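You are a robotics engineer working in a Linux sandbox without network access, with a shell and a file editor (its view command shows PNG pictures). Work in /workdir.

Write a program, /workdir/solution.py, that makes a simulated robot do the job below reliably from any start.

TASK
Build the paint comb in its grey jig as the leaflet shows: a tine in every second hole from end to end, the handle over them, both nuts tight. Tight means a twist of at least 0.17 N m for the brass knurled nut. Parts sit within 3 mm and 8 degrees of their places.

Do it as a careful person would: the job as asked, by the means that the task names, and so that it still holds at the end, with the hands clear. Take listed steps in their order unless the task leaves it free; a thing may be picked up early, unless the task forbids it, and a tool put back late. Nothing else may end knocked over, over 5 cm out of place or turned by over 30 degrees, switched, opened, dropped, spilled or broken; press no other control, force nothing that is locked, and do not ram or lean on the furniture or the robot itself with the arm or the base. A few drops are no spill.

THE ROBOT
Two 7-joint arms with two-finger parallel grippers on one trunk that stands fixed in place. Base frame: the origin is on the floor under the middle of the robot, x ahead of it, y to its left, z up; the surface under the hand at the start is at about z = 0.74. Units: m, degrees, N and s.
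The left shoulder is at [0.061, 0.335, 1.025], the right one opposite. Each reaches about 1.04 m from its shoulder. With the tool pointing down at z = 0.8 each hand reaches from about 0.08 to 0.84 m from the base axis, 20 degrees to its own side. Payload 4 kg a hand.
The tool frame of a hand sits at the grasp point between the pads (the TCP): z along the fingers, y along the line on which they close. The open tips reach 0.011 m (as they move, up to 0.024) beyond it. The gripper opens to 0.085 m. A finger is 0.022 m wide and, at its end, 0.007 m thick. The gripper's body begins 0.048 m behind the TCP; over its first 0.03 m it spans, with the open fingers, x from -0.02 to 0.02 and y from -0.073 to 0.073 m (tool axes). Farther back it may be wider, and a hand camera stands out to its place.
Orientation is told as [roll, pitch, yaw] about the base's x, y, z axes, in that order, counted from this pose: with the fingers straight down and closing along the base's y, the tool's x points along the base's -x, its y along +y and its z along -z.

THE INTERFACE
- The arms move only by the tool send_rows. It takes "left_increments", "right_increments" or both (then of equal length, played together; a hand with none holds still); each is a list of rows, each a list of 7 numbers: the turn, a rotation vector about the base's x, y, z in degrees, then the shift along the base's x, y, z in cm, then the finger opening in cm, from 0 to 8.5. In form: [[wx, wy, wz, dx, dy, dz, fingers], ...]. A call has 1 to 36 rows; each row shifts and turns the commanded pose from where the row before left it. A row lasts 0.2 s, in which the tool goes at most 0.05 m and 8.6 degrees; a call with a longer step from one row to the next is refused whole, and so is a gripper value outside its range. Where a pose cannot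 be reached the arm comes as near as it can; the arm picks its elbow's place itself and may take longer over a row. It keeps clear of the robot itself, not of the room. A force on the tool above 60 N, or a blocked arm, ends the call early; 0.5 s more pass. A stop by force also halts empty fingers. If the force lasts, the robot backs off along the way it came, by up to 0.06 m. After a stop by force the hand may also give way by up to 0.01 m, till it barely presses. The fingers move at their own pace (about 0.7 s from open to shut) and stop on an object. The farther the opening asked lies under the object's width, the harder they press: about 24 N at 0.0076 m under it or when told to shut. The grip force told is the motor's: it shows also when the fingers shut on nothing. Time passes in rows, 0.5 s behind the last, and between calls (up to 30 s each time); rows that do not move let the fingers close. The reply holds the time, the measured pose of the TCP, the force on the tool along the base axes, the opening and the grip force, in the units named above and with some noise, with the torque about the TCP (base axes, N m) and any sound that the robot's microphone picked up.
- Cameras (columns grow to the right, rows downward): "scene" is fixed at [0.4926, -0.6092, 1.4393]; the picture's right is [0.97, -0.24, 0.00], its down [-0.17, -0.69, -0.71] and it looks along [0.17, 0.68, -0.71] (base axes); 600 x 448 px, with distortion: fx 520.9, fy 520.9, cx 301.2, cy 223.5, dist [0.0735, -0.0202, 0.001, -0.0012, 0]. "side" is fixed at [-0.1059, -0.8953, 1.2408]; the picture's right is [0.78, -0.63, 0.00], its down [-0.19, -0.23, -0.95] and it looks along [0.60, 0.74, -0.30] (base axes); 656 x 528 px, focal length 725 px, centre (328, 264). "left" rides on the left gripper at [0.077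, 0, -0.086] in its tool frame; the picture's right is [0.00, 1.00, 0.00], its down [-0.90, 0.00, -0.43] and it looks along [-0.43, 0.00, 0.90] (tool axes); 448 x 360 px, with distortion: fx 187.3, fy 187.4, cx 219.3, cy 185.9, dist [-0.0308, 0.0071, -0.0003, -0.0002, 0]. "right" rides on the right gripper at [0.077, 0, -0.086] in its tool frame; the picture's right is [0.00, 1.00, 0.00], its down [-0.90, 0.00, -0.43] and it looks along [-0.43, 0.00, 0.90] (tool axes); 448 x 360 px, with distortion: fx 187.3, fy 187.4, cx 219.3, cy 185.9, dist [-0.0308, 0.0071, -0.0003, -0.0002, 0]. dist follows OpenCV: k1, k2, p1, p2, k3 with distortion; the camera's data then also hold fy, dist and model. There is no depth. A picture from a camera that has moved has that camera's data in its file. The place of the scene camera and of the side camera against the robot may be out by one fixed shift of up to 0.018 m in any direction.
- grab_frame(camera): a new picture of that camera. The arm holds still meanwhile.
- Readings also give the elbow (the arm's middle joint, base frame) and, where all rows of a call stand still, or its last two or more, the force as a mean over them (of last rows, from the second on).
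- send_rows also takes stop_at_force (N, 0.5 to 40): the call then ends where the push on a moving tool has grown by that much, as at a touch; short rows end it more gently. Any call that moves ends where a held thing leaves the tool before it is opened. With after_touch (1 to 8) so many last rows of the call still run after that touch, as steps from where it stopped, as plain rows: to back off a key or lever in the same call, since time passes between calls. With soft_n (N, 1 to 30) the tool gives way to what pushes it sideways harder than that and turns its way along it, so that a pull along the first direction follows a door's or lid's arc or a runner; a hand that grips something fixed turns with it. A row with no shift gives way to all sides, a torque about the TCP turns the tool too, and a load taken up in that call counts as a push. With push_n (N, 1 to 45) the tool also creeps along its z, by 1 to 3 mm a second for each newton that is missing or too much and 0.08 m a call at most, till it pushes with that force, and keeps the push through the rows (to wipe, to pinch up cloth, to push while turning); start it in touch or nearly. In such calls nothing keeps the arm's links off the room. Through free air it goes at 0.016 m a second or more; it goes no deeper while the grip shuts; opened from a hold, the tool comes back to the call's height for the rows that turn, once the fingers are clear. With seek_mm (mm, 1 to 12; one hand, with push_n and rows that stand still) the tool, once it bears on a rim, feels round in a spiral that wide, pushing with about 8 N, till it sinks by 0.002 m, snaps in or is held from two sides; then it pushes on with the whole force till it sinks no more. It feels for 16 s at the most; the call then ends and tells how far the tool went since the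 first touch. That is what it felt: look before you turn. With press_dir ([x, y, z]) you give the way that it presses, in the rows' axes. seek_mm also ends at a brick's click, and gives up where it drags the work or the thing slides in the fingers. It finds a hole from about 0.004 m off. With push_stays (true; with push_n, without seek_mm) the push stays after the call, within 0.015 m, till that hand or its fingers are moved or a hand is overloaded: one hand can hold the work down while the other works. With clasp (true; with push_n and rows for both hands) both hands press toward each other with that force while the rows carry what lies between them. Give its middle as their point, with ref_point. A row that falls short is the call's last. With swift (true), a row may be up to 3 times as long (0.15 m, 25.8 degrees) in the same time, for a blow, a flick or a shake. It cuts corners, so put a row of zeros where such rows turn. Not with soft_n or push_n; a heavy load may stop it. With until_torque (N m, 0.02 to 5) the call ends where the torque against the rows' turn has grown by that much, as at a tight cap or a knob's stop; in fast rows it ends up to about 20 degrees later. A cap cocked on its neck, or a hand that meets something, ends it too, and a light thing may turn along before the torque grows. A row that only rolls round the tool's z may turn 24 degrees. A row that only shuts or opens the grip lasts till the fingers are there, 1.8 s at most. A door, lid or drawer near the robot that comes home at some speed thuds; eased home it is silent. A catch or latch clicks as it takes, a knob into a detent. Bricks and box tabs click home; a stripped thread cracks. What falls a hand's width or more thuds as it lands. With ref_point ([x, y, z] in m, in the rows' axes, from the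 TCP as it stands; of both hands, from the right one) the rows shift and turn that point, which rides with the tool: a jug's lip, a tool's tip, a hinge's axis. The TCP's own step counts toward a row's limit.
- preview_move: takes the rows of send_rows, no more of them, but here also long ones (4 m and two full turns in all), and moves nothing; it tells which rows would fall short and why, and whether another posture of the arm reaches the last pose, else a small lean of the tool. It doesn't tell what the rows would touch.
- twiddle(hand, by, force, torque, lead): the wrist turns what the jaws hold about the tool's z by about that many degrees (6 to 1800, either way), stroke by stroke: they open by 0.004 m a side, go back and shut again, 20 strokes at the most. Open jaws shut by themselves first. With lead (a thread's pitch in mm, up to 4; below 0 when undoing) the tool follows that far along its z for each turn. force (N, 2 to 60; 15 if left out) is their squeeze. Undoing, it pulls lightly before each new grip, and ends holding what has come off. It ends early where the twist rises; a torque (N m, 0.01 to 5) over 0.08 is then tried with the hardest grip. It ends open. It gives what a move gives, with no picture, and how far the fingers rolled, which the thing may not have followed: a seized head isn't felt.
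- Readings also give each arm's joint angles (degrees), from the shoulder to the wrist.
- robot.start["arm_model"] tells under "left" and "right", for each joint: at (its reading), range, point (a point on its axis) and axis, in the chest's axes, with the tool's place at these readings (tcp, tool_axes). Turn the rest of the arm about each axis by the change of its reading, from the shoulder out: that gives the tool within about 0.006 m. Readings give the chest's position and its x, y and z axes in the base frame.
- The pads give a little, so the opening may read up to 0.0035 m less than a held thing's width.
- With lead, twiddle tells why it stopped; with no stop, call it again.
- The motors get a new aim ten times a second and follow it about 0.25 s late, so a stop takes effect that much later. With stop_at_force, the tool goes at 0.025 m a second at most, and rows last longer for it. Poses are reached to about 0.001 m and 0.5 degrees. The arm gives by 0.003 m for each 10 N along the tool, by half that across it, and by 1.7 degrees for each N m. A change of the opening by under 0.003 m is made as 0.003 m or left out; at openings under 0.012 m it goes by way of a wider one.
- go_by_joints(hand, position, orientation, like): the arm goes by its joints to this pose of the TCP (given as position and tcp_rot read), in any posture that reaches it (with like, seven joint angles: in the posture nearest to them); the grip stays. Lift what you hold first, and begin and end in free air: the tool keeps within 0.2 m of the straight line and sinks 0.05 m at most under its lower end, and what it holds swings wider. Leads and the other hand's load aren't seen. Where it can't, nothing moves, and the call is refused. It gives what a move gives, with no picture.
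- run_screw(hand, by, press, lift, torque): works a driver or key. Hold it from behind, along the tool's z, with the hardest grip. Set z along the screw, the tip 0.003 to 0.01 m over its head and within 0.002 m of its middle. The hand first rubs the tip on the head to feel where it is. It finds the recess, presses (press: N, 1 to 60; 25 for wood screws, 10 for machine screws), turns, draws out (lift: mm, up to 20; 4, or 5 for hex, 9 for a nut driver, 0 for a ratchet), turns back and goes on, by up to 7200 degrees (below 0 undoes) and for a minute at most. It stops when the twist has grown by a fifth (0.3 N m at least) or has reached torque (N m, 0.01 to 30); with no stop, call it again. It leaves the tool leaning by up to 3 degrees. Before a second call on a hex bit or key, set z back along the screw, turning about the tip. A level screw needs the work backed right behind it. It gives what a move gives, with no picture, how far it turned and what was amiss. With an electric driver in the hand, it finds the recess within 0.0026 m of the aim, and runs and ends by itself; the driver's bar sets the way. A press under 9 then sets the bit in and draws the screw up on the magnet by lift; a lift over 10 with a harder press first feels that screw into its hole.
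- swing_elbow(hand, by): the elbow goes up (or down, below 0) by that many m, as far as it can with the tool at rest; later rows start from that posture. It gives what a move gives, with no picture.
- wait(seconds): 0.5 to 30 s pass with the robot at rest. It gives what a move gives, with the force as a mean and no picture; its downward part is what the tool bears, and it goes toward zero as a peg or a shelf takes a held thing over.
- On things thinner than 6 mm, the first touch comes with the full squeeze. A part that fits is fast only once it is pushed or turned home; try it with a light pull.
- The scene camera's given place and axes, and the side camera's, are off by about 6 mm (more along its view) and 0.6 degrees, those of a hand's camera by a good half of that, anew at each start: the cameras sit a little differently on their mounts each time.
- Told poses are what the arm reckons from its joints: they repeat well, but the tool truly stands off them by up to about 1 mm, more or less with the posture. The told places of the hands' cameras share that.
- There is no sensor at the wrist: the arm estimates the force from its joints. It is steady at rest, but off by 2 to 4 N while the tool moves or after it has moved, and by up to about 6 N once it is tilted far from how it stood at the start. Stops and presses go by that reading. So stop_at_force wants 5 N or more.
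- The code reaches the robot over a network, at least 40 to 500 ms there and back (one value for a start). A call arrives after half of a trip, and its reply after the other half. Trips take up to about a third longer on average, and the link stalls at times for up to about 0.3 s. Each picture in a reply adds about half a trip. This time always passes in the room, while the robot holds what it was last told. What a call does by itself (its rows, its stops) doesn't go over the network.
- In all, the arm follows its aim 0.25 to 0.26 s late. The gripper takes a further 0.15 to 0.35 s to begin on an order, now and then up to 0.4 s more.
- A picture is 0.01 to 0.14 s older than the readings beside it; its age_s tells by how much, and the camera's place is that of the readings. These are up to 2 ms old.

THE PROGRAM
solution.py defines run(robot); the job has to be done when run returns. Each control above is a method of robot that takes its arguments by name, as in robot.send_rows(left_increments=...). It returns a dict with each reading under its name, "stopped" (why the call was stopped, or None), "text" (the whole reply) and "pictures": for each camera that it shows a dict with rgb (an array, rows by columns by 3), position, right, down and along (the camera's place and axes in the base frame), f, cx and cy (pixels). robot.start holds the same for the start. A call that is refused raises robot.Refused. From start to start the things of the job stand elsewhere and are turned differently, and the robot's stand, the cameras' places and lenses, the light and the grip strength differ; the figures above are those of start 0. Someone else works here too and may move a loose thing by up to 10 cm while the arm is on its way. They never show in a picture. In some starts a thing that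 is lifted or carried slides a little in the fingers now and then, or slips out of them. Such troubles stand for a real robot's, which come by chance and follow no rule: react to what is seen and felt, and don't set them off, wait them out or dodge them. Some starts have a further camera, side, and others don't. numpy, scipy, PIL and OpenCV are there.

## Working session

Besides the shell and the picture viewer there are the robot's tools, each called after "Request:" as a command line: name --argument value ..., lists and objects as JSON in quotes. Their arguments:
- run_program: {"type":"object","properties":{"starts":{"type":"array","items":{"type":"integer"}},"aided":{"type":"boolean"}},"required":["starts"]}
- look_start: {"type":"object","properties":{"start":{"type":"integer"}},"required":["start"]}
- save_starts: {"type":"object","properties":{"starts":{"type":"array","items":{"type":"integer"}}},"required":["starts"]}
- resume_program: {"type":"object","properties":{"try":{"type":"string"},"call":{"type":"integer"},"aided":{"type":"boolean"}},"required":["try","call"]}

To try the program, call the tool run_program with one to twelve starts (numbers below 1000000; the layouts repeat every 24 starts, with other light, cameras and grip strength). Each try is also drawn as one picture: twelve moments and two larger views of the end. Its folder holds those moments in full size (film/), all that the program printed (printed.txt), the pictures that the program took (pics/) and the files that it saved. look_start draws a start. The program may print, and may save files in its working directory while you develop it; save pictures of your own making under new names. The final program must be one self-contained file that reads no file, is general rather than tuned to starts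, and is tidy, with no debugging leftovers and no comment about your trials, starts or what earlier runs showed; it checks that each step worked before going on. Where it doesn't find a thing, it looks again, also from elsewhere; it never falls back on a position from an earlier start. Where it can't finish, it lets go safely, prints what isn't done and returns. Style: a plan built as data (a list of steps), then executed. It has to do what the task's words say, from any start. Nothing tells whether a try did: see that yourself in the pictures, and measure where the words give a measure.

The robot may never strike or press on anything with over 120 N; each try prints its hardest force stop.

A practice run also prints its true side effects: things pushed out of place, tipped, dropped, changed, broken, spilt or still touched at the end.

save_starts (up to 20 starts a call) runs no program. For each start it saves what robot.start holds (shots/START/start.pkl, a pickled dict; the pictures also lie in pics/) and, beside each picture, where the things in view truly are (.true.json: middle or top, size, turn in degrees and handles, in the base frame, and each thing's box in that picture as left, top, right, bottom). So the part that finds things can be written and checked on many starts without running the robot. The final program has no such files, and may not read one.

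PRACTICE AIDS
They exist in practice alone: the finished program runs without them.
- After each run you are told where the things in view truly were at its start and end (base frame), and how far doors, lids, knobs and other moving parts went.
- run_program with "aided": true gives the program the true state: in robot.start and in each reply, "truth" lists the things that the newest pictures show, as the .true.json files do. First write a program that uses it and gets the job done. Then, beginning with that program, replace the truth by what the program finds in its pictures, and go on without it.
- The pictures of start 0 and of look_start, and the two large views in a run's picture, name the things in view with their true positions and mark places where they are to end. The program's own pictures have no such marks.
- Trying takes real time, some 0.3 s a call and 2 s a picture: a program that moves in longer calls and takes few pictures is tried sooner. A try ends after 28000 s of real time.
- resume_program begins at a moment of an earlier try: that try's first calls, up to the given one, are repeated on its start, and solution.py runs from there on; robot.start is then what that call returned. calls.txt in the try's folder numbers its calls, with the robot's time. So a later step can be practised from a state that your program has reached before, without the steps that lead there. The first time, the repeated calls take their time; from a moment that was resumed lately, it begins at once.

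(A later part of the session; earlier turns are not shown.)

```bash
cd /workdir && wc -l src/*.py && cat build.py && cat src/a_geo.py
```

```text
  277 src/a_geo.py
  473 src/b_vis.py
  244 src/c_hand.py
  120 src/d_plan.py
  577 src/e_job.py
 1691 total
"""build.py final | dev [stop=N] [resume=RUN:STEP]"""
import sys,pickle,glob
src=''.join(open(f).read() for f in sorted(glob.glob('/workdir/src/[a-z]_*.py')))
opt=dict(a.split('=') for a in sys.argv[2:])
if sys.argv[1]=='final':
    out=''.join(l for l in src.splitlines(True) if '#DBG' not in l)
else:
    res=None
    if 'resume' in opt:
        r,k=opt['resume'].split(':'); res=pickle.load(open(f'/workdir/runs/{r}/ckpt.pkl','rb'))[int(k)]; print('resume at call',res[1])
    out=src+open('/workdir/dev/dbg.py').read()+f"RESUME={res!r}\nSTOP_AT={opt.get('stop',99)}\n"+(open(opt['extra']).read() if 'extra' in opt else '')
open('/workdir/solution.py','w').write(out); compile(out,'solution.py','exec'); print(len(out.splitlines()),'lines')
"""Builds the paint comb in its jig: the bar, five tines, the handle and two nuts.

Poses are 4 x 4 matrices in the base frame, lengths are in metres and angles in degrees.
The frame of a hand sits at the TCP, with z towards the wrist, y along the line on which
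the fingers close and x away from the camera. The frame of a thing sits under its middle,
with x along its length; that of a tine sits under its head.
"""
import copy
from dataclasses import dataclass, replace
from functools import lru_cache
from itertools import product
from math import acos, asin, atan2, cos, degrees, hypot, radians, sin, tan

import cv2
import numpy as np
from scipy import fft, ndimage
from scipy.spatial import ConvexHull, cKDTree
from scipy.spatial.transform import Rotation


# ------------------------------------------------------------------ geometry

def frame(position=(0, 0, 0), yaw=0.0, lean=0.0, roll=0.0):
    """A pose; with a positive lean a hand's fingers point forwards, along its x."""
    (cy, sy), (cl, sl), (cr, sr) = ((cos(radians(angle)), sin(radians(angle))) for angle in (yaw, lean, roll))
    return np.array([[cy * cl, -cy * sl * sr - sy * cr, sy * sr - cy * sl * cr, position[0]],
                     [sy * cl, cy * cr - sy * sl * sr, -sy * sl * cr - cy * sr, position[1]],
                     [sl, cl * sr, cl * cr, position[2]],
                     [0, 0, 0, 1.0]])


def shift(x=0.0, y=0.0, z=0.0):
    return frame((x, y, z))


def raised(pose, height):
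    return shift(z=height) @ pose


def angles(pose):
    """Yaw, lean and roll of a pose."""
    return np.degrees([atan2(pose[1, 0], pose[0, 0]), atan2(pose[2, 0], hypot(*pose[:2, 0])), atan2(*pose[2, 1:3])])


def bearing(vector):
    return degrees(atan2(vector[1], vector[0]))


def nudge(step):
    """The small motion given by a shift and a rotation vector in radians."""
    pose = np.eye(4)
    pose[:3, :3] = cv2.Rodrigues(np.array(step[3:], float))[0]
    pose[:3, 3] = step[:3]
    return pose


def inverse(pose):
    return np.linalg.inv(pose)


def apply(pose, points):
    return np.asarray(points, float) @ pose[:3, :3].T + pose[:3, 3]


def apart(one, other):
    """The level distance between two poses."""
    return float(np.linalg.norm(one[:2, 3] - other[:2, 3]))


def turn_between(one, other):
    return degrees(acos(np.clip((np.sum(one[:3, :3] * other[:3, :3]) - 1) / 2, -1, 1)))


def tilt(pose):
    return degrees(acos(np.clip(pose[2, 2], -1, 1)))


def wrap(angle, period=360.0):
    return (angle + period / 2) % period - period / 2


def longest_direction(points, weights=None):
    return np.linalg.eigh(np.cov(np.transpose(points), aweights=weights))[1][:, -1]


def leeway(x, y, z, roll=0.0, lean=0.0, yaw=0.0):
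    """How far a pose may be out along and about its own axes, in millimetres and degrees."""
    return np.r_[np.array([x, y, z]) / 1000, np.radians([roll, lean, yaw])]


def ramp(value, low, high):
    return np.clip((value - low) / (high - low), 0, 1)


def box(xs, ys, zs):
    return np.array([(x, y, z) for x in xs for y in ys for z in zs], float)


def drum(radius, zs, x=0.0):
    turn = np.linspace(0, 2 * np.pi, 20, endpoint=False)
    return np.array([(x + radius * np.cos(a), radius * np.sin(a), z) for a in turn for z in zs])


def span(half):
    return -half, half


# ------------------------------------------------------------------ the things

TABLE = 0.740
BOARD = TABLE + 0.009
NEAR_EDGE = 0.345             # nothing is laid on the table nearer to the robot than this
RACK_HEIGHT = 0.050
POCKET_FLOOR = 0.052          # over the table
POCKET_DEPTH = 0.009
BAR_HEIGHT = 0.016
HOLE_PITCH = 0.0175
STUD_PLACES = (-0.094, 0.094)
STUD_HEIGHT = 0.031
SHAFT = 0.048
HEAD_HEIGHT = 0.011
LYING_TILT = 84.5             # of a tine that lies on its head's rim and its tip
LYING_HEIGHT = 0.0068         # of the middle of its head then
PLATE_HEIGHT = 0.019          # of the handle, where the nuts bear
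NUT_HEIGHT = 0.011
THREAD_PITCH = 0.001
THREAD_LENGTH = 0.006         # from where a nut first rests down to the handle


@dataclass(frozen=True)
class Grip:
    """A place on a thing for the fingers."""
    centre: tuple
    axis: int                 # the axis of the thing along which they close; on round things 1 is any across its z
    width: float
    depth: float              # how far the fingertips go past the centre
    cost: float = 0.0


@dataclass(frozen=True, eq=False)
class Model:
    name: str
    tint: str                 # the colour class of its surface
    solids: tuple             # convex pieces, as their corners
    plan: tuple               # length and width seen from above, and the height of that outline
    levels: tuple             # the heights at which it stands upright, the likeliest first
    freedom: np.ndarray       # how far it may be from a first guess
    least_score: float
    count: int = 1
    rods: tuple = ()          # thin steel parts, which its silhouette leaves out: x, radius and the ends' heights
    holes: tuple = ()
    bore: float = 0.0
    grips: tuple = ()

    @property
    def is_round(self):
        return self.plan[0] == self.plan[1]

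    @property
    def middle(self):
        return np.array([0, 0, max(solid[:, 2].max() for solid in self.solids) / 2])

    def placed(self, pose):
        rods = [drum(radius, heights, x) for x, radius, heights in self.rods]
        return [apply(pose, solid) for solid in (*self.solids, *rods)]

    def moved(self, pose):
        return replace(self, solids=tuple(apply(pose, solid) for solid in self.solids), rods=(),
                       holes=tuple(apply(pose, hole) for hole in self.holes))


JIG = Model("jig", "dark",
            (box(span(0.135), span(0.05), (0, 0.010)),
             *(box((s * 0.0875, s * 0.1158), span(0.0205), (0.010, POCKET_FLOOR + POCKET_DEPTH)) for s in (-1, 1))),
            (0.27, 0.10, 0.010), (TABLE,), leeway(10, 10, 0, 0, 0, 4), 0.6)
BAR = Model("bar", "beech", (box(span(0.11), span(0.014), (0, BAR_HEIGHT)),),
            (0.22, 0.030, 0.012), (BOARD, TABLE), leeway(10, 10, 5, 0, 1.5, 4), 0.55,
            rods=tuple((x, 0.003, (BAR_HEIGHT, BAR_HEIGHT + STUD_HEIGHT)) for x in STUD_PLACES),
            holes=tuple((k * HOLE_PITCH, 0, BAR_HEIGHT) for k in range(-4, 5)), bore=0.0044,
            grips=tuple(Grip((x, 0, 0.008), axis, width, depth, 400 * abs(x)) for x in (0, -0.03, 0.03, -0.06, 0.06)
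                        for axis, width, depth in ((1, 0.028, 0.004), (2, BAR_HEIGHT, 0.001))))
HANDLE = Model("handle", "teal",
               (box(span(0.1098), span(0.0138), (HEAD_HEIGHT, PLATE_HEIGHT)),
                box(span(0.042), span(0.0077), (PLATE_HEIGHT, 0.0442)),
                *(box((s * 0.082, s * 0.1098), span(0.0138), (0, HEAD_HEIGHT)) for s in (-1, 1))),
               (0.22, 0.030, 0.017), (BOARD, TABLE), leeway(10, 10, 5, 0, 2.5, 4), 0.55,
               holes=tuple((x, 0, PLATE_HEIGHT) for x in STUD_PLACES), bore=0.007,
               grips=(Grip((0, 0, 0.0316), 1, 0.018, 0.0086),
                      *(Grip((x, 0, 0.0278), 2, 0.0335, 0.003, 400 * abs(x)) for x in (0, -0.028, 0.028)),
                      *(Grip((x, 0, 0.015), 1, 0.028, 0.004, 40 + 400 * abs(x)) for x in (0, -0.06, 0.06))))
RACK = Model("rack", "beech", (box(span(0.11), span(0.011), (0, RACK_HEIGHT)),),
             (0.22, 0.030, 0.040), (BOARD,), leeway(10, 10, 0, 0, 0, 4), 0.5)
TINE = Model("tine", "green", (drum(0.0063, (0, HEAD_HEIGHT)),),
             (0.014, 0.014, 0.0055), (BOARD + RACK_HEIGHT, TABLE + POCKET_FLOOR + BAR_HEIGHT), leeway(5, 5, 0), 0.6,
             count=5, rods=((0, 0.002, (-SHAFT, 0)),),
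             grips=(Grip((0, 0, 0.0055), 1, 0.013, 0.0038), Grip((0, 0, -0.0185), 2, SHAFT + HEAD_HEIGHT, 0.0032, 170)))
NUT = Model("nut", "brass", (drum(0.0123, (0, NUT_HEIGHT)),),
            (0.026, 0.026, 0.0055), (BOARD, TABLE), leeway(5, 5, 0), 0.6, count=2,
            grips=(Grip((0, 0, 0.0055), 1, 0.0245, 0.0035),))
STUD = Model("stud", "not teal", (drum(0.003, (0, STUD_HEIGHT - PLATE_HEIGHT)),),
             (0.006, 0.006, 0.012), (), leeway(2.5, 2.5, 0), 0.5)
OTHER_FACE = frame((0, 0, NUT_HEIGHT), roll=180)


def on_clear_table(pose):
    """Whether a thing lies on the strip of bare table in front of the robot."""
    return pose[0, 3] < 0.425 and pose[2, 3] < TABLE + 0.015


@lru_cache(maxsize=64)
def filling(model):
    """Points that fill a thing."""
    points = []
    for solid in model.placed(np.eye(4)):
        low, high = solid.min(0), solid.max(0)
        inside = box(*(np.linspace(a, b, int((b - a) / 0.008) + 2) for a, b in zip(low, high)))
        if len(solid) > 8:
            out = inside[:, :2] - (low + high)[:2] / 2
            inside[:, :2] -= out * (1 - (high - low)[0] / np.maximum(2 * np.hypot(*out.T), (high - low)[0]))[:, None]
        points.append(inside)
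    return np.vstack(points)


# ------------------------------------------------------------------ the gripper

def fingertip(opening):
    """How far the fingertips reach beyond the TCP."""
    return np.sqrt(0.0568 ** 2 - (opening / 2 - 0.00545) ** 2) - 0.032


def finger_solids(opening):
    """The fingers and their links, as convex pieces in the frame of the hand."""
    tip, half = -fingertip(opening), opening / 2
    solids = [box(span(0.02), span(0.04), (0.055, 0.08))]
    for s in (-1, 1):
        pad = box(span(0.011), (s * half, s * (half + 0.007)), (tip, tip + 0.038))
        back = box(span(0.008), (s * (half + 0.007), s * (half + 0.018)), (tip + 0.014, tip + 0.05))
        joint = box(span(0.0195), (s * (half + 0.003), s * (half + 0.016)), (tip + 0.044, tip + 0.06))
        link = box(span(0.014), (s * (half + 0.016), s * (half + 0.036)), (tip + 0.046, tip + 0.06))
        knuckle = box(span(0.0195), (s * 0.010, s * (0.045 + half / 2)), (0.066, 0.08))
        solids += [np.vstack([pad, back]), np.vstack([joint, link, knuckle])]
    return solids


@lru_cache
def gripper_hulls(opening):
    body = box(span(0.045), span(0.045), (0.08, 0.25))
    camera = box((-0.105, -0.04), span(0.045), (0.072, 0.125))
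    return [(solid, np.unique(ConvexHull(solid).equations.round(6), axis=0))
            for solid in finger_solids(opening) + [body, camera]]


def lowest(solids):
    return min(solid[:, 2].min() for solid in solids)


def underside(hand_pose, opening):
    """The height of the gripper's lowest point."""
    return lowest(apply(hand_pose, solid) for solid, _ in gripper_hulls(opening))


def clearance(hand_pose, opening, points):
    """The distance from the gripper to the nearest of the points, up to a centimetre; those under it do not count."""
    local = apply(inverse(hand_pose), points[points[:, 2] > underside(hand_pose, opening) - 0.001])
    local = local[(abs(local[:, 1]) < 0.09) & (abs(local[:, 0] + 0.03) < 0.085)]
    return min((faces[:, :3] @ local.T + faces[:, 3:]).max(0).min(initial=0.01) for _, faces in gripper_hulls(opening))


@lru_cache(maxsize=None)
def grasp(grip, lean):
    """The pose of a leaning hand, counted from a grip's centre, which lies midway between the pads' edges."""
    slope = max(tan(radians(abs(lean))), 1e-6)
    ahead = (min(grip.depth / slope, 0.022 * hypot(1, slope) - grip.depth * slope) - grip.depth * slope) / 2
    sign = 1 if lean > 0 else -1
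    return frame((-sign * ahead, 0, -grip.depth), lean=lean) @ shift(sign * 0.011, 0, fingertip(grip.width))
```

```bash
cd /workdir && cat src/b_vis.py
```

```text
# ------------------------------------------------------------------ seeing

class View:
    """One picture of a hand's camera, with its colour classes and the part that the hand hides."""

    def __init__(self, picture, hand_pose, opening, mount):
        u, _, vt = np.linalg.svd(np.array([picture["right"], picture["down"], picture["along"]], float).T)
        self.told = np.eye(4)
        self.told[:3, :3], self.told[:3, 3] = u @ vt, picture["position"]
        self.focal = np.array([picture["f"], picture.get("fy", picture["f"])])
        self.centre = np.array([picture["cx"], picture["cy"]])
        self.dist = np.array(picture.get("dist", np.zeros(5)), float)
        self.remount(mount)
        self.rgb = cv2.GaussianBlur(np.asarray(picture["rgb"], np.float32), (0, 0), 0.6)
        self.open = np.ones(self.rgb.shape[:2], np.float32)
        self.hide([apply(hand_pose, solid) for solid in finger_solids(opening)])
        self.tints = self._classify()
        self.items = remember_view(picture, hand_pose, opening, mount) #DBG

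    def remount(self, mount):
        self.camera = self.told @ mount
        self.to_camera = inverse(self.camera)

    def _classify(self):
        """Colour classes from 0 to 1, judged against the grey of the table."""
        shades = np.log(self.rgb + 4) @ np.float32([(1, 0, 1 / 3), (-1, -1, 1 / 3), (0, 1, 1 / 3)])
        red, blue, light = np.moveaxis(shades, 2, 0)
        table = (self.open > 0) & (abs(red) < 0.15) & (abs(blue - 0.05) < 0.14) & (light > 4.5) & (light < 5.45)
        if table.sum() > 500:
            red, blue, light = np.moveaxis(shades - np.median(shades[table], 0), 2, 0)
        else:
            red, blue, light = red, blue - 0.05, light - 5.0
        plain = ramp(abs(red) + abs(blue - 0.03), 0.30, 0.18)
        yellow = ramp(-blue - 1.6 * red, 0.12, 0.35) * ramp(red, -0.12, -0.02)
        teal = ramp(red, -0.08, -0.35) * ramp(blue - 0.3 * red, -0.08, 0.04)
        return {"dark": ramp(light, -0.05, -0.55) * plain,
                "beech": ramp(red + 0.35 * blue, 0.085, 0.145) * ramp(red, 0.10, 0.18),
                "teal": teal,
                "not teal": 1 - teal,
                "green": ramp(red, 0.05, -0.30) * ramp(blue - 0.3 * red, -0.03, -0.12),
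                "brass": np.maximum(yellow, ramp(light, 0.33, 0.45) * ramp(red, 0.14, 0.08))}

    def project(self, points):
        local = apply(self.to_camera, points)
        depth = np.maximum(local[..., 2], 0.005)
        x, y = np.clip(local[..., 0] / depth, -9, 9), np.clip(local[..., 1] / depth, -9, 9)
        k1, k2, p1, p2, k3 = self.dist
        r = np.minimum(x * x + y * y, 3.0)
        scale = 1 + r * (k1 + r * (k2 + r * k3))
        return np.stack([x * scale + 2 * p1 * x * y + p2 * (r + 2 * x * x),
                         y * scale + 2 * p2 * x * y + p1 * (r + 2 * y * y)], -1) * self.focal + self.centre

    def hide(self, solids):
        """Leaves out the parts of the picture that these convex solids cover."""
        for solid in solids:
            hull = cv2.convexHull(np.round(self.project(solid)).astype(np.int32))
            cv2.fillConvexPoly(self.open, hull, 0.0)
            cv2.polylines(self.open, [hull], True, 0.0, 3)

    def without(self, solids, above=0.0):
        view = copy.copy(self)
        view.open = self.open.copy()
        view.hide([solid for solid in solids if solid[:, 2].max() > above])
        return view

    @staticmethod
    def sample(image, pixels):
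        pixels = np.asarray(pixels, np.float32)
        flat = pixels.reshape(len(pixels), -1, 2)
        values = cv2.remap(np.asarray(image, np.float32), flat[..., 0], flat[..., 1], cv2.INTER_LINEAR)
        return values.reshape(pixels.shape[:-1] + image.shape[2:])

    def shows(self, pixels):
        return self.sample(self.open, pixels) > 0.99


@dataclass
class Marks:
    """Points of a model, each measured in a view along one direction."""
    view: View
    points: np.ndarray
    directions: np.ndarray
    places: np.ndarray
    spread: float             # pixels
    worth: np.ndarray         # what each mark adds to the proof of the sides, and of the ends

    def misses(self, pose):
        return (self.view.project(apply(pose, self.points)) * self.directions).sum(1) - self.places

    def agreement(self, pose):
        sides, ends = self.worth[abs(self.misses(pose)) < 1.2].sum(0)
        return min(sides, 1) * (0.4 + 0.6 * min(ends, 1))


def outline(view, model, pose):
    """Points on the model's silhouette and the outward directions there."""
    hulls = []
    for solid in model.solids:
        pixels = view.project(apply(pose, solid))
        order = cv2.convexHull(pixels.astype(np.float32), returnPoints=False).ravel()
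        corners, pixels = solid[order], pixels[order]
        sides = np.roll(pixels, -1, 0) - pixels
        lengths = np.linalg.norm(sides, axis=1) + 1e-9
        hulls.append((corners, pixels, np.c_[sides[:, 1], -sides[:, 0]] / lengths[:, None], lengths))
    points, directions = [], []
    for corners, _, normals, lengths in hulls:
        counts = np.clip(np.round(lengths / 2.5), 1, 80).astype(int)
        side = np.repeat(np.arange(len(counts)), counts)
        along = np.concatenate([(np.arange(n) + 0.5) / n for n in counts])[:, None]
        points.append(corners[side] * (1 - along) + np.roll(corners, -1, 0)[side] * along)
        directions.append(normals[side])
    points, directions = np.vstack(points), np.vstack(directions)
    beyond = view.project(apply(pose, points)) + 0.7 * directions
    free = np.ones(len(points), bool)
    for _, pixels, normals, _ in hulls:
        free &= (beyond @ normals.T - (pixels * normals).sum(1)).max(1) > 0
    return points[free], directions[free]


def profiles(view, model, pose, reach):
    """Looks along lines across the silhouette. Returns its marks, the lines' steps and how edge-like these are."""
    points, directions = outline(view, model, pose)
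    pixels = view.project(apply(pose, points))
    steps = np.arange(-reach - 2, reach + 2.1, 0.5)
    lines = pixels[:, None] + steps[None, :, None] * directions[:, None]
    colour, tint, shown = view.sample(view.rgb, lines), view.sample(view.tints[model.tint], lines), view.shows(lines)
    slope = np.linalg.norm(colour[:, 2:] - colour[:, :-2], axis=2)
    crest = (slope / (ndimage.maximum_filter1d(slope, 7) + 1e-6)) ** 2
    sharp = slope / (ndimage.uniform_filter1d(colour[:, 1:-1].mean(2), 13) + 4)
    # beside a dark thing there may be a shadow that is darker still
    if model.tint == "dark":
        leaving = ramp(tint[:, :-8], 0.0, 0.2) * ramp(sharp[:, 3:-3], 0.03, 0.11)
    else:
        leaving = ramp(tint[:, :-8] - tint[:, 8:], 0.1, 0.5) * ramp(sharp[:, 3:-3], 0.005, 0.04)
    shown = shown[:, :-8] & shown[:, 8:]
    merit = np.where(shown, crest[:, 3:-3] * leaving, 0.25)
    in_view = shown[:, shown.shape[1] // 2]
    lengthwise = view.project(apply(pose, points + (0.001, 0, 0))) - pixels
    at_end = abs((lengthwise * directions).sum(1)) > 0.6 * np.linalg.norm(lengthwise, axis=1)
    groups = np.c_[~at_end, at_end] | model.is_round
    worth = groups / np.maximum(groups[in_view].sum(0), np.maximum(groups.sum(0) * (0.4, 0.25), 1))
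    return Marks(view, points, directions, (pixels * directions).sum(1), 0.5, worth), steps[4:-4], merit


def edge_marks(view, model, pose, reach):
    """Finds the model's silhouette within reach pixels of where the pose puts it."""
    marks, steps, merit = profiles(view, model, pose, reach + 1)
    best = (merit * np.exp(-0.5 * (steps / (reach + 0.5)) ** 2))[:, 2:-2].argmax(1)
    window = best[:, None] + np.arange(5)
    peak = np.take_along_axis(merit, window, 1)
    weights = np.maximum(peak - 0.4 * peak.max(1, keepdims=True), 0) + 1e-9
    found = peak[:, 2] > 0.35
    places = marks.places + (weights * steps[window]).sum(1) / weights.sum(1)
    worth = marks.worth[found]
    if model.is_round:
        worth[:, 1] = 1 / max(found.sum(), 1)
    return Marks(view, marks.points[found], marks.directions[found], places[found], marks.spread, worth)


def hole_marks(view, model, pose, reach):
    """Finds the model's holes, as colourless spots, within reach pixels of where the pose puts them."""
    points, places, expected = [], [], 0
    for hole in model.holes:
        centre = apply(pose, hole)
        pixel = view.project(centre)
        radius = view.focal[0] * model.bore / 2 / max(apply(view.to_camera, centre)[2], 0.05)
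        size = int(reach + 1.7 * radius + 3)
        grid = np.dstack(np.meshgrid(np.arange(-size, size + 1), np.arange(-size, size + 1))) + np.round(pixel)
        distance = np.linalg.norm(grid - pixel, axis=2)
        if radius < 1.4 or not view.shows(grid)[distance < radius + 2].all():
            continue
        expected += 1
        colour = view.sample(view.rgb, grid) @ np.float32((-1, 1, 0) if model.tint == "teal" else (1, 0, -1))
        palest = np.where(distance <= reach, cv2.GaussianBlur(colour, (0, 0), 0.6 * radius), np.inf).argmin()
        spot = grid.reshape(-1, 2)[palest]
        for _ in range(2):
            distance = np.linalg.norm(grid - spot, axis=2)
            core, ring = distance < 1.2 * radius + 1.2, abs(distance - 1.3 * radius - 2) < 1
            around = np.median(colour[ring])
            depth = around - colour[core].min()
            weights = ramp(around - colour, 0.25 * depth, 0.6 * depth + 1e-6) * core + 1e-9
            spot = (weights[..., None] * grid).sum((0, 1)) / weights.sum()
        if depth > 0.15 * around > 0 and np.percentile(colour[ring], 15) > around - 0.6 * depth:
            points += [hole, hole]
            places += list(spot)
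    return Marks(view, np.reshape(points, (-1, 3)), np.tile(np.eye(2), (len(points) // 2, 1)), np.array(places),
                 0.15, np.full((len(points), 2), 0.5 / max(expected, 1)))


def gradient(misses, freedom, step):
    """How the misses change when each part of a step changes by as much as it is free to."""
    error = misses(step)
    return np.array([misses(step + 0.01 * change) - error for change in np.diag(freedom)[freedom > 0]]).T / 0.01


def solve(misses, freedom, step):
    """Improves a step by robust least squares; each of its parts is expected to lie within its freedom."""
    free, slopes = freedom > 0, gradient(misses, freedom, step)
    scaled = step[free] / freedom[free]
    error = misses(step) - slopes @ scaled
    for tolerance in (8, 4, 2, 2, 2):
        weights = 1 / (1 + ((error + slopes @ scaled) / tolerance) ** 2)
        scaled = -np.linalg.solve(slopes.T @ (weights[:, None] * slopes) + np.eye(free.sum()),
                                  slopes.T @ (weights * error))
    step = np.zeros(len(step))
    step[free] = scaled * freedom[free]
    return step


def consensus(sights, guess, freedom):
    """The step from a guess that puts most of the silhouettes on edges. A sight is a view and a model."""
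    reach, slopes, merits = 24, [], []
    for view, model in sights:
        marks, _, merit = profiles(view, model, guess, reach)
        slopes.append(gradient(lambda step: marks.misses(guess @ nudge(step)), freedom, np.zeros(6)))
        merits.append(merit * (marks.worth @ (0.6, 0.4))[:, None] / len(sights))
    slopes, merits = np.vstack(slopes).astype(np.float32), np.vstack(merits)
    scatter = np.random.default_rng(0).normal(size=(2400, slopes.shape[1])).astype(np.float32)
    best, rows = 0 * scatter[:1], np.arange(len(slopes))
    for scale in (1, 0.3, 0.1, 0.04):
        blur = np.clip(0.4 * scale * np.linalg.norm(slopes, axis=1).mean(), 1, 6)
        trials = np.vstack([best, np.resize(best, scatter.shape) + scale * scatter])
        columns = np.clip(2 * (trials @ slopes.T + reach) + 0.5, 0, 4 * reach).astype(np.intp)
        scores = ndimage.gaussian_filter1d(merits, blur)[rows, columns].sum(1) * np.hypot(1, blur / 2)
        best = trials[np.argsort(0.01 * (trials ** 2).sum(1) - scores)[:int(60 * scale) + 4]]
    step = np.zeros(6)
    step[freedom > 0] = best[0] * freedom[freedom > 0]
    return step


def polish(sights, guess, freedom, step, finder, reaches):
    """Draws a step from a guess onto marks. Returns the step and how well it agrees, from 0 to 1."""
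    for reach in reaches:
        found = [finder(view, model, guess @ nudge(step), reach) for view, model in sights]
        step = solve(lambda trial: np.concatenate([marks.misses(guess @ nudge(trial)) / marks.spread for marks in found]),
                     freedom, step)
    return step, np.mean([marks.agreement(guess @ nudge(step)) for marks in found])


def fit(sights, guess, freedom):
    """Fits a thing by its silhouette and then, more finely, by its holes. Returns its pose and a score up to 1."""
    sights = [(view, model) for view, model in sights
              if view.shows(view.project(apply(guess, filling(model)))).mean() > 0.1]
    if not sights:
        return guess, 0.0
    step, score = polish(sights, guess, freedom, consensus(sights, guess, freedom), edge_marks, (2, 1.5))
    pose = guess @ nudge(step)
    drilled = [(view, model) for view, model in sights if model.holes]
    if drilled and score > 0.2:
        step, agreement = polish(drilled, pose, freedom / 4, np.zeros(6), hole_marks, (3, 2))
        if agreement > 0.6:
            return pose @ nudge(step), score + 0.3 * (1 - score)
    return pose, score


def refit(view, model, guess, freedom):
    return fit([(view, model)], guess, freedom)


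def recheck(view, model, pose, freedom):
    """Fits a thing again, however it lies, with a freedom that is counted from the level."""
    level = frame(pose[:3, 3], angles(pose)[0])
    lie = inverse(level) @ pose
    found, score = refit(view, model.moved(lie), level, freedom)
    return found @ lie, score


def candidates(view, model, level, around, radius):
    """Level poses, best first, where the model's plan covers a patch of its own colour."""
    length, width, height = model.plan
    cell = 0.003 if length > 0.1 else 0.0015
    count = fft.next_fast_len(int((2 * radius + length + 0.03) / cell))
    axis = (np.arange(count) - count // 2) * cell
    x, y = np.meshgrid(axis, axis)
    pixels = view.project(np.dstack([x + around[0], y + around[1], np.full(x.shape, level + height)]))
    evidence = (view.sample(view.tints[model.tint], pixels) - 0.4) * view.shows(pixels)
    spectrum = fft.rfft2(evidence.astype(np.float32))
    best, yaws = np.full(x.shape, -1.0), np.zeros(x.shape)
    for yaw in np.arange(0, 180, 4) if length > width else [0]:
        c, s = np.cos(np.radians(yaw)), np.sin(np.radians(yaw))
        outside = (np.maximum(abs(c * x + s * y) - length / 2, abs(c * y - s * x) - width / 2)
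                   if length > width else np.hypot(x, y) - width / 2)
        inner, band = outside < 0, (outside > 0.003) & (outside < 0.003 + min(0.012, width / 2))
        kernel = fft.ifftshift(inner / inner.sum() - band / band.sum()).astype(np.float32)
        score = fft.irfft2(spectrum * fft.rfft2(kernel), x.shape)
        yaws[score > best] = yaw
        best = np.maximum(best, score)
    best[np.hypot(x, y) > radius] = -1
    poses = []
    while len(poses) < model.count + 2 and best.max() > 0.25:
        k = np.unravel_index(best.argmax(), best.shape)
        poses.append(frame((x[k] + around[0], y[k] + around[1], level), yaws[k]))
        best[np.hypot(x - x[k], y - y[k]) < max(0.015, length / 3)] = -1
    return poses


def distinct(model, fits):
    """Of poses with their scores, the good ones that are not the same thing again, the surest first."""
    poses = []
    for pose, score in sorted(fits, key=lambda entry: -entry[1]):
        if score > model.least_score and all(apart(pose, other) > model.plan[1] * 0.7 for other in poses):
            poses.append(pose)
    return poses[:model.count]


def find(view, model, around, radius):
    """The poses of the upright things of this kind that one view shows within a radius of a pose."""
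    fits = [refit(view, model, guess, model.freedom)
            for guess in candidates(view, model, model.levels[0], around[:2, 3], radius)]
    trace("find", model.name, [(brief(p), round(q, 2)) for p, q in fits if q > 0.3]) #DBG
    view.items += [(model, p, "%.2f" % q) for p, q in fits] #DBG
    return distinct(model, fits)


def rod_evidence(views, starts, ends, radius):
    """How much each of these lines looks like a thin steel rod, from 0 to 1."""
    points = starts[:, None] + np.linspace(0.1, 0.95, 12)[:, None] * (ends - starts)[:, None]
    total, count = 0.0, 5.0
    for view in views:
        pixels = view.project(points)
        along = pixels[:, -1] - pixels[:, 0]
        length = np.linalg.norm(along, axis=1, keepdims=True) + 1e-6
        half = view.focal[0] * radius / np.maximum(apply(view.to_camera, points)[..., 2:], 0.05)
        across = half * (-1, -0.45, 0, 0.45, 1) + (-1.8, 0, 0, 0, 1.8)
        lines = pixels[:, :, None] + across[..., None] * (along[:, ::-1] * (1, -1) / length)[:, None, None]
        shades = view.sample(view.rgb, lines) @ np.float32([(1 / 3, 1), (1 / 3, 0), (1 / 3, -1)])
        inner, outer = shades[:, :, 1:-1], shades[:, :, (0, -1)]
        brighter, darker = inner.max(2) - outer.max(2), outer.min(2) - inner.min(2)
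        excess = np.maximum(brighter[..., 0], 0) + np.maximum(darker, 0).sum(2)
        shown = view.shows(pixels) & (length > 5 * half[:, 0])
        total = total + (ramp(excess / (outer[..., 0].mean(2) + 20), 0.02, 0.25) * shown).sum(1)
        count = count + shown.sum(1)
    return total / count


def carve(views, model, around, radius, solids):
    """Lumps of the model's colour that the views agree on, each as its middle and its longest direction."""
    cell = 0.003 if model.is_round else 0.005
    axis = np.arange(-radius, radius, cell)
    grid = np.stack(np.meshgrid(axis + around[0, 3], axis + around[1, 3], np.arange(TABLE + 0.003, 0.89, cell)), -1)
    votes = 0
    for view in views:
        tinted = ramp(view.tints[model.tint], 0.2, 0.6)
        votes = votes + view.sample(tinted * view.open - 0.7 * (1 - tinted) * view.without(solids).open, view.project(grid))
    labels, _ = ndimage.label(votes > 1.2)
    lumps = []
    for number, part in enumerate(ndimage.find_objects(labels), 1):
        inside = labels[part] == number
        points, weights = grid[part][inside], (votes[part][inside] - 1) ** 2
        if 0.02 < len(points) * cell ** 3 / np.prod(np.ptp(np.vstack(model.solids), axis=0)) < 12:
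            lumps.append((weights.sum(), np.average(points, 0, weights), longest_direction(points, weights)))
    return [lump[1:] for lump in sorted(lumps, key=lambda lump: -lump[0])[:model.count + 3]]


def coverage(views, model, pose):
    """How well a round thing's colour fills its silhouettes and ends there, from 0 to 1."""
    inside, outside = [], []
    for view in views:
        points, directions = outline(view, model, pose)
        centre = view.project(apply(pose, model.middle))
        spokes = view.project(apply(pose, points)) - centre
        for values, pixels in ((inside, centre + np.multiply.outer((0.35, 0.55, 0.75), spokes)),
                               (outside, centre + 1.3 * spokes + 1.5 * directions)):
            values += list(view.sample(view.tints[model.tint], pixels)[view.shows(pixels)])
    return sum(inside) / (len(inside) + 40) - sum(outside) / (len(outside) + 13)


def fit_upright(views, model, middle):
    """Fits a round thing that stands upright about there; it is set on its level if that is near."""
    sights = [(view, model) for view in views]
    pose, score = fit(sights, frame(middle - model.middle), leeway(3, 3, 4))
    level = min(model.levels, key=lambda level: abs(level - pose[2, 3]))
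    if abs(level - pose[2, 3]) < 0.003:
        return fit(sights, raised(pose, level - pose[2, 3]), leeway(2, 2, 0))
    return pose, score


def fit_tine(views, middle):
    """Fits a tine by its head and, unless it hangs in a hole, by its shaft."""
    def shaft(yaws, leans):
        poses = np.array([frame(middle, yaw, lean) for yaw in yaws for lean in leans])
        poses = poses[middle[2] - poses[:, 2, 2] * (SHAFT + TINE.middle[2]) > TABLE - 0.004]
        evidence = rod_evidence(views, middle - poses[:, :3, 2] * 0.008, middle - poses[:, :3, 2] * (SHAFT + 0.004), 0.002)
        best = (evidence * (1 - 0.5 * ramp(-poses[:, 2, 2], 0, 0.4))).argmax()   # a tip seldom points up
        return poses[best] @ shift(*-TINE.middle), evidence[best]

    upright, score = fit_upright(views, TINE, middle)
    middle = apply(upright, TINE.middle)
    pose, evidence = shaft(range(0, 360, 4), range(0, 181, 4))
    if middle[2] > TINE.levels[0] and (evidence < 0.5 or tilt(pose) < 15):
        return upright, score
    for spread in (6, 3):
        pose, score = fit([(view, TINE) for view in views], pose, leeway(2, 2, 2))
        middle = apply(pose, TINE.middle)
        steps = np.linspace(-spread, spread, 13)
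        pose, evidence = shaft(bearing(-pose[:3, 2]) + steps, tilt(pose) + 2 * steps)
    trace("shaft", brief(pose), round(tilt(pose), 1), round(middle[2] * 1000, 1), round(score, 2), round(evidence, 2)) #DBG
    level = min((TABLE, BOARD), key=lambda level: abs(level + LYING_HEIGHT - middle[2]))
    if abs(level + LYING_HEIGHT - middle[2]) < 0.003:
        lean = LYING_TILT if abs(tilt(pose) - LYING_TILT) < (20 if on_clear_table(pose) else 7) else tilt(pose)
        pose = frame((*middle[:2], level + LYING_HEIGHT), bearing(-pose[:3, 2]), lean) @ shift(*-TINE.middle)
    return pose, np.sqrt(score * ramp(evidence, 0.1, 0.5))


def fit_nut(views, middle):
    """Fits a nut that lies flat or else stands on its rim or leans."""
    pose, score = fit_upright(views, NUT, middle)
    if score > 0.7:
        return pose, score
    guesses = [frame(middle, yaw, lean) @ shift(*-NUT.middle) for lean in (30, 80) for yaw in range(0, 360, 45)]
    other, agreement = max((fit([(view, NUT) for view in views], guess, leeway(3, 3, 3, 12, 12)) for guess in guesses),
                           key=lambda entry: entry[1])
    return (other, agreement - 0.1) if agreement - 0.1 > score else (pose, score)


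def fit_long(views, model, middle, direction):
    """Fits a long thing, trying each way in which it may be rolled about its length."""
    sights = [(view, model) for view in views]
    fits = []
    for roll in (0, 90, -90, 30, -30, 60, -60, 120, -120, 150, -150, 180):
        guess = frame(middle, bearing(direction), degrees(asin(direction[2])), roll) @ shift(*-model.middle * 0.8)
        pose, score = fit(sights, guess, leeway(15, 5, 5, 10 if roll else 0, 3, 2))
        if score > 0.2:
            pose, score = fit(sights, pose, leeway(6, 2, 2, 5 if roll else 0, 1, 1))
        if model.rods:
            ends = np.array([apply(pose, [(x, 0, z) for z in heights]) for x, _, heights in model.rods])
            score *= 0.6 + 0.4 * ramp(rod_evidence(views, ends[:, 0], ends[:, 1], 0.003).mean(), 0.1, 0.6)
        fits.append((pose, score if roll else score + 0.1 * score))
        if fits[0][1] > 0.85:
            break
    return max(fits, key=lambda entry: entry[1])


def locate(views, model, around, radius, known):
    """Poses and scores of things of this kind, however they lie, that several views show among known things."""
    solids = [solid for other, pose in known for solid in other.placed(pose)]
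    alike = [solid for other, pose in known if other.tint == model.tint for solid in other.placed(pose)[:len(other.solids)]]
    views = [view.without(alike) for view in views]
    fits = []
    for middle, direction in carve(views, model, around, radius, solids):
        clear = [view.without(solids, above=middle[2] + 0.015) for view in views]
        if model.is_round:
            pose, score = (fit_tine if model is TINE else fit_nut)(clear, middle)
            fits.append((pose, 0.5 * score + 0.65 * coverage(clear, model, pose)))
        else:
            fits.append(fit_long(clear, model, middle, direction))
    trace("locate", model.name, [(brief(p), round(q, 2)) for p, q in fits]) #DBG
    for view in views: view.items += [(model, p, "%.2f" % q) for p, q in fits] #DBG
    return fits


def adjust_mount(things, freedom, points, sightings):
    """Finds how a camera truly sits on its hand from things that it saw from several sides.

    A sighting is a view, a thing's number and the pixels of these points of it.
    Returns the mount, the things as they were found and the typical miss in pixels.
    """
    def placed(step):
        return [thing @ nudge(part) for thing, part in zip(things, step[6:].reshape(-1, 6))]

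    def misses(step):
        poses = placed(step)
        for view in {view for view, _, _ in sightings}:
            view.remount(nudge(step[:6]))
        return np.ravel([view.project(apply(poses[k], points)) - pixels for view, k, pixels in sightings])

    freedom = np.r_[leeway(3, 3, 6, 0.4, 0.4, 0.4), np.tile(freedom, len(things))]
    step = np.zeros(len(freedom))
    for _ in range(4):
        step = solve(lambda trial: misses(trial) / 0.3, freedom, step)
    return nudge(step[:6]), placed(step), float(np.percentile(abs(misses(step)), 80))
```

```bash
cd /workdir && cat src/c_hand.py
```

```text
# ------------------------------------------------------------------ moving

class Setback(Exception):
    """Something went wrong that another attempt may put right."""


class Slip(Setback):
    def __init__(self, model, pose):
        super().__init__(f"the {model.name} slipped out of the fingers")
        self.model, self.pose = model, pose


class Hand:
    """One arm. Its aim is the commanded x, y, z, yaw, lean and roll, with the yaw not wrapped."""

    REACH = 0.718             # from the shoulder to the wrist
    WRIST = 0.3095            # from the wrist to the TCP
    GRID = np.array([0.001, 0.001, 0.001, 0.5, 0.5, 0.5])

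    def __init__(self, robot, side):
        self.robot, self.side, self.reading = robot, side, robot.start
        self.outwards = 1 if side == "left" else -1
        self.shoulder = np.array([0.061, 0.335 * self.outwards, 1.025])
        roll_axis = robot.start["arm_model"][side]["axis"][-1][2]
        self.winding = -np.sign(roll_axis * self.read("joint angles")[-1])
        self.opening = 0.085
        self.mount = np.eye(4)
        self.load = self.held = None          # the model in the fingers, and its pose in the hand's frame
        self.width = 0.0                      # at which the fingers last stopped
        self.asked = []                       # steep poses, and whether the arm can take them up
        self.aim = np.zeros(6)
        self.resync()

    def read(self, name):
        return self.reading[f"{self.side}_{name}"]

    @property
    def pose(self):
        roll, pitch, yaw = self.read("tcp_rot")
        return frame(self.read("position"), yaw, -pitch, roll)

    @property
    def aimed(self):
        return frame(self.aim[:3], *self.aim[3:])

    def look(self):
        picture = self.robot.grab_frame(camera=self.side)["pictures"][self.side]
        return View(picture, self.pose, self.read("grip_width"), self.mount)

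    def examine(self):
        """Measures whether the load has slid in the fingers. Returns the view, with the load left out."""
        view = self.look()
        if self.load:
            before = self.pose @ self.held
            freedom = leeway(0, 0.5, 4) if self.load.is_round else leeway(5, 0.7, 3, 0, 4, 0.7)
            pose, score = recheck(view, self.load, before, freedom)
            trace("held", self.load.name, brief(inverse(before) @ pose), round(score, 2), "abs", brief(inverse(self.pose) @ pose)) #DBG
            view.items.append((self.load, pose, "%.2f" % score)) #DBG
            seen = inverse(self.pose) @ pose
            if score > 0.35 and (pose[2, 3] < before[2, 3] - 0.002 or not self.load.is_round):
                self.held = seen
            elif score > 0.7:
                self.held = shift(y=(seen - self.held)[1, 3]) @ self.held
            view.hide(self.load.placed(self.pose @ self.held))
        return view

    # What the arm can do

    def free_yaw(self, position):
        """The yaw at which the wrist has as much room to roll one way as the other."""
        return bearing(position[:2] - self.shoulder[:2]) + 180 * self.winding

    def twist(self, pose):
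        return wrap(bearing(pose[:2, 0]) - self.free_yaw(pose[:3, 3]) + 10 * self.winding) - 10 * self.winding

    def shortfall(self, pose):
        """The level shift that would bring a pose within reach."""
        arm = pose[:3, 3] + self.WRIST * pose[:3, 2] - self.shoulder
        level = hypot(*arm[:2])
        excess = max(level - max(self.REACH ** 2 - arm[2] ** 2, 0) ** 0.5, 0)
        return arm * (1, 1, 0) * -excess / level

    def reaches(self, pose):
        return not self.shortfall(pose).any() and abs(self.twist(pose)) < 152

    def nearest(self, pose):
        return shift(*self.shortfall(pose)) @ pose

    def manages(self, pose):
        """Asks the robot whether the arm can go from here to a pose, unless it has asked about one much like it."""
        for other, answer in self.asked:
            if apart(pose, other) < 0.03 and turn_between(pose, other) < (3 if answer else 12):
                return answer
        way = [self.nearest(frame(point[:3], *point[3:])) for point in np.linspace(self.aim, self.aim_for(pose), 17)]
        rows = [self.row(before, after) for before, after in zip(way, way[1:])]
        text = self.robot.preview_move(**{f"{self.side}_increments": rows})["text"]
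        trace("preview", self.side, brief(pose), text[:230]) #DBG
        self.asked.append((pose, "fall short" not in text))
        return self.asked[-1][1]

    # Rows and calls

    def resync(self, slack=0.0):
        """Takes over those parts of the measured pose that are off by more than slack steps of the grid.

        Returns the largest of these errors.
        """
        error = np.r_[self.pose[:3, 3], angles(self.pose)] - self.aim
        error[3] = wrap(error[3])
        steps = np.round(error / self.GRID) * (abs(error / self.GRID) > slack)
        self.aim = self.aim + steps * self.GRID
        return abs(steps).max()

    def aim_for(self, pose):
        aim = np.r_[pose[:3, 3], self.free_yaw(pose[:3, 3]) + self.twist(pose), angles(pose)[1:]]
        return np.round(aim / self.GRID) * self.GRID

    def row(self, before, after, share=1.0):
        turn = Rotation.from_matrix(after[:3, :3] @ before[:3, :3].T).as_rotvec(degrees=True)
        return (share * np.r_[turn, 100 * (after - before)[:3, 3]]).tolist() + [100 * float(self.opening)]

    def rows_to(self, pose, pace=0.04, keep_in_reach=False):
        goal = self.aim_for(pose)
        change = goal - self.aim
        distance = np.linalg.norm(change[:3])
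        only_rolls = distance < 0.003 and not goal[4:].any() and not self.aim[4:].any()
        most_turn = 20 if only_rolls else 8.4
        count = int(np.ceil(max(distance / pace, np.linalg.norm(change[3:]) / most_turn) - 1e-6))
        way = [frame(point[:3], *point[3:]) for point in np.linspace(self.aim, goal, count + 1)]
        if keep_in_reach:
            way[1:-1] = [self.nearest(point) for point in way[1:-1]]
        rows = []
        for before, after in zip(way, way[1:]):
            parts = 1 + int(max(turn_between(before, after) / (most_turn + 0.1),
                                np.linalg.norm((after - before)[:3, 3]) / 0.049))
            rows += [self.row(before, after, 1 / parts)] * parts
        self.aim = goal
        return rows

    def still(self, count=1):
        return [[0.0] * 6 + [100 * float(self.opening)]] * count

    def send(self, rows, **options):
        """Plays rows. Returns whether they were stopped."""
        for first in range(0, len(rows), 36):
            self.reading = self.robot.send_rows(**{f"{self.side}_increments": rows[first:first + 36]}, **options)
            trace_call(self, len(rows[first:first + 36]), options) #DBG
            stopped = self.reading["stopped"]
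            if stopped:
                self.resync()
            if self.load and (self.read("grip_width") < (self.width + self.opening) / 2 or "left the" in (stopped or "")):
                model, self.load = self.load, None
                raise Slip(model, self.pose @ self.held)
            if stopped:
                return True
        return False

    def run(self, rows):
        if self.send(rows):
            raise Setback(f"the {self.side} arm was stopped: {self.reading['stopped']}")

    # Motions

    def move(self, pose, pace=0.04):
        """A straight move through free air that comes to rest on the pose."""
        for _ in range(3):
            self.run(self.rows_to(pose, pace) + self.still(2))
            error = self.resync(np.array([0.75, 0.75, 1.5, 1.5, 1.3, 1.3]))
            if not error:
                return
        if error > 3:
            raise Setback(f"the {self.side} arm fell short")

    def hang(self, pose):
        """How far the gripper and its load reach under the TCP."""
        solids = self.load.placed(pose @ self.held) if self.load else []
        return pose[2, 3] - min([underside(pose, self.opening)] + [lowest([solid]) for solid in solids])

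    def travel(self, pose, opening=None, over=0.90):
        """Goes to a pose, or as near as it reaches, with the gripper and its load passing over a height."""
        way = [self.aimed, pose, pose]
        if apart(self.aimed, pose) > 0.02 or turn_between(self.aimed, pose) > 20:
            if not self.load and underside(self.aimed, self.opening) < TABLE + POCKET_FLOOR:
                self.back_off(0.06)         # the fingers may be under something
            cruise = over + max(self.hang(self.aimed), self.hang(pose))
            way[:2] = [raised(end, max(cruise - end[2, 3], 0)) for end in (self.aimed, pose)]
        rows = []
        for point in way:
            rows += self.rows_to(self.nearest(point), keep_in_reach=True)
            self.opening = opening or self.opening
        self.run(rows + self.still(2))
        self.resync(2.0)

    def feel(self, pose, pace=0.002, force=6):
        """Moves down to a pose unless something is in the way. Returns the height left."""
        for _ in range(4):
            before = self.pose[2, 3]
            stopped = self.send(self.rows_to(pose, pace), stop_at_force=force)
            if not stopped or before - self.pose[2, 3] < 0.001:
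                break
        return self.pose[2, 3] - pose[2, 3]

    def rise(self, height, pace=0.015):
        self.run(self.rows_to(raised(self.aimed, height), pace))

    def back_off(self, distance):
        self.run(self.rows_to(self.nearest(self.aimed @ shift(z=distance)), 0.015))

    def shut_on(self, grip):
        """Shuts the fingers. Returns whether they stopped at the grip's width."""
        self.opening = max(grip.width - 0.010, 0.0)
        self.run(self.still())
        self.width = self.read("grip_width")
        return -0.003 < self.width - grip.width < 0.005

    def release(self, play=0.008):
        self.load = None
        self.opening = min(self.width + play, 0.085)
        self.run(self.still())

    def lookouts(self):
        """Poses from which the camera overlooks the table."""
        for x, y in ((0.59, 0.36), (0.56, 0.10), (0.56, 0.62), (0.42, 0.25)) if self.side == "left" else \
                ((0.58, -0.15), (0.54, 0.08), (0.58, -0.36), (0.42, -0.10)):
            position = np.array([x, y, 1.05])
            yield frame(position, self.free_yaw(position) - 155 * self.winding)

    def circle(self, around, stations):
        """Views of a place. A station is the wrist's twist, how far the TCP is ahead, its height and its lean."""
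        if self.twist(self.aimed) * self.winding > 0:
            stations = stations[::-1]
        views = []
        for twist, ahead, height, lean in stations:
            place = frame((*around[:2, 3], height), self.free_yaw(around[:3, 3]) + twist * self.winding)
            self.travel(place @ frame((ahead, 0, 0), lean=lean), 0.085, 0.87)
            views.append(self.look())
        return views

    def park(self):
        position = np.array([0.41, 0.48 * self.outwards, 1.02])
        if np.linalg.norm(self.aim[:3] - position) > 0.01:
            self.travel(frame(position, self.free_yaw(position) + np.clip(self.twist(self.pose), -120, 120)))
```

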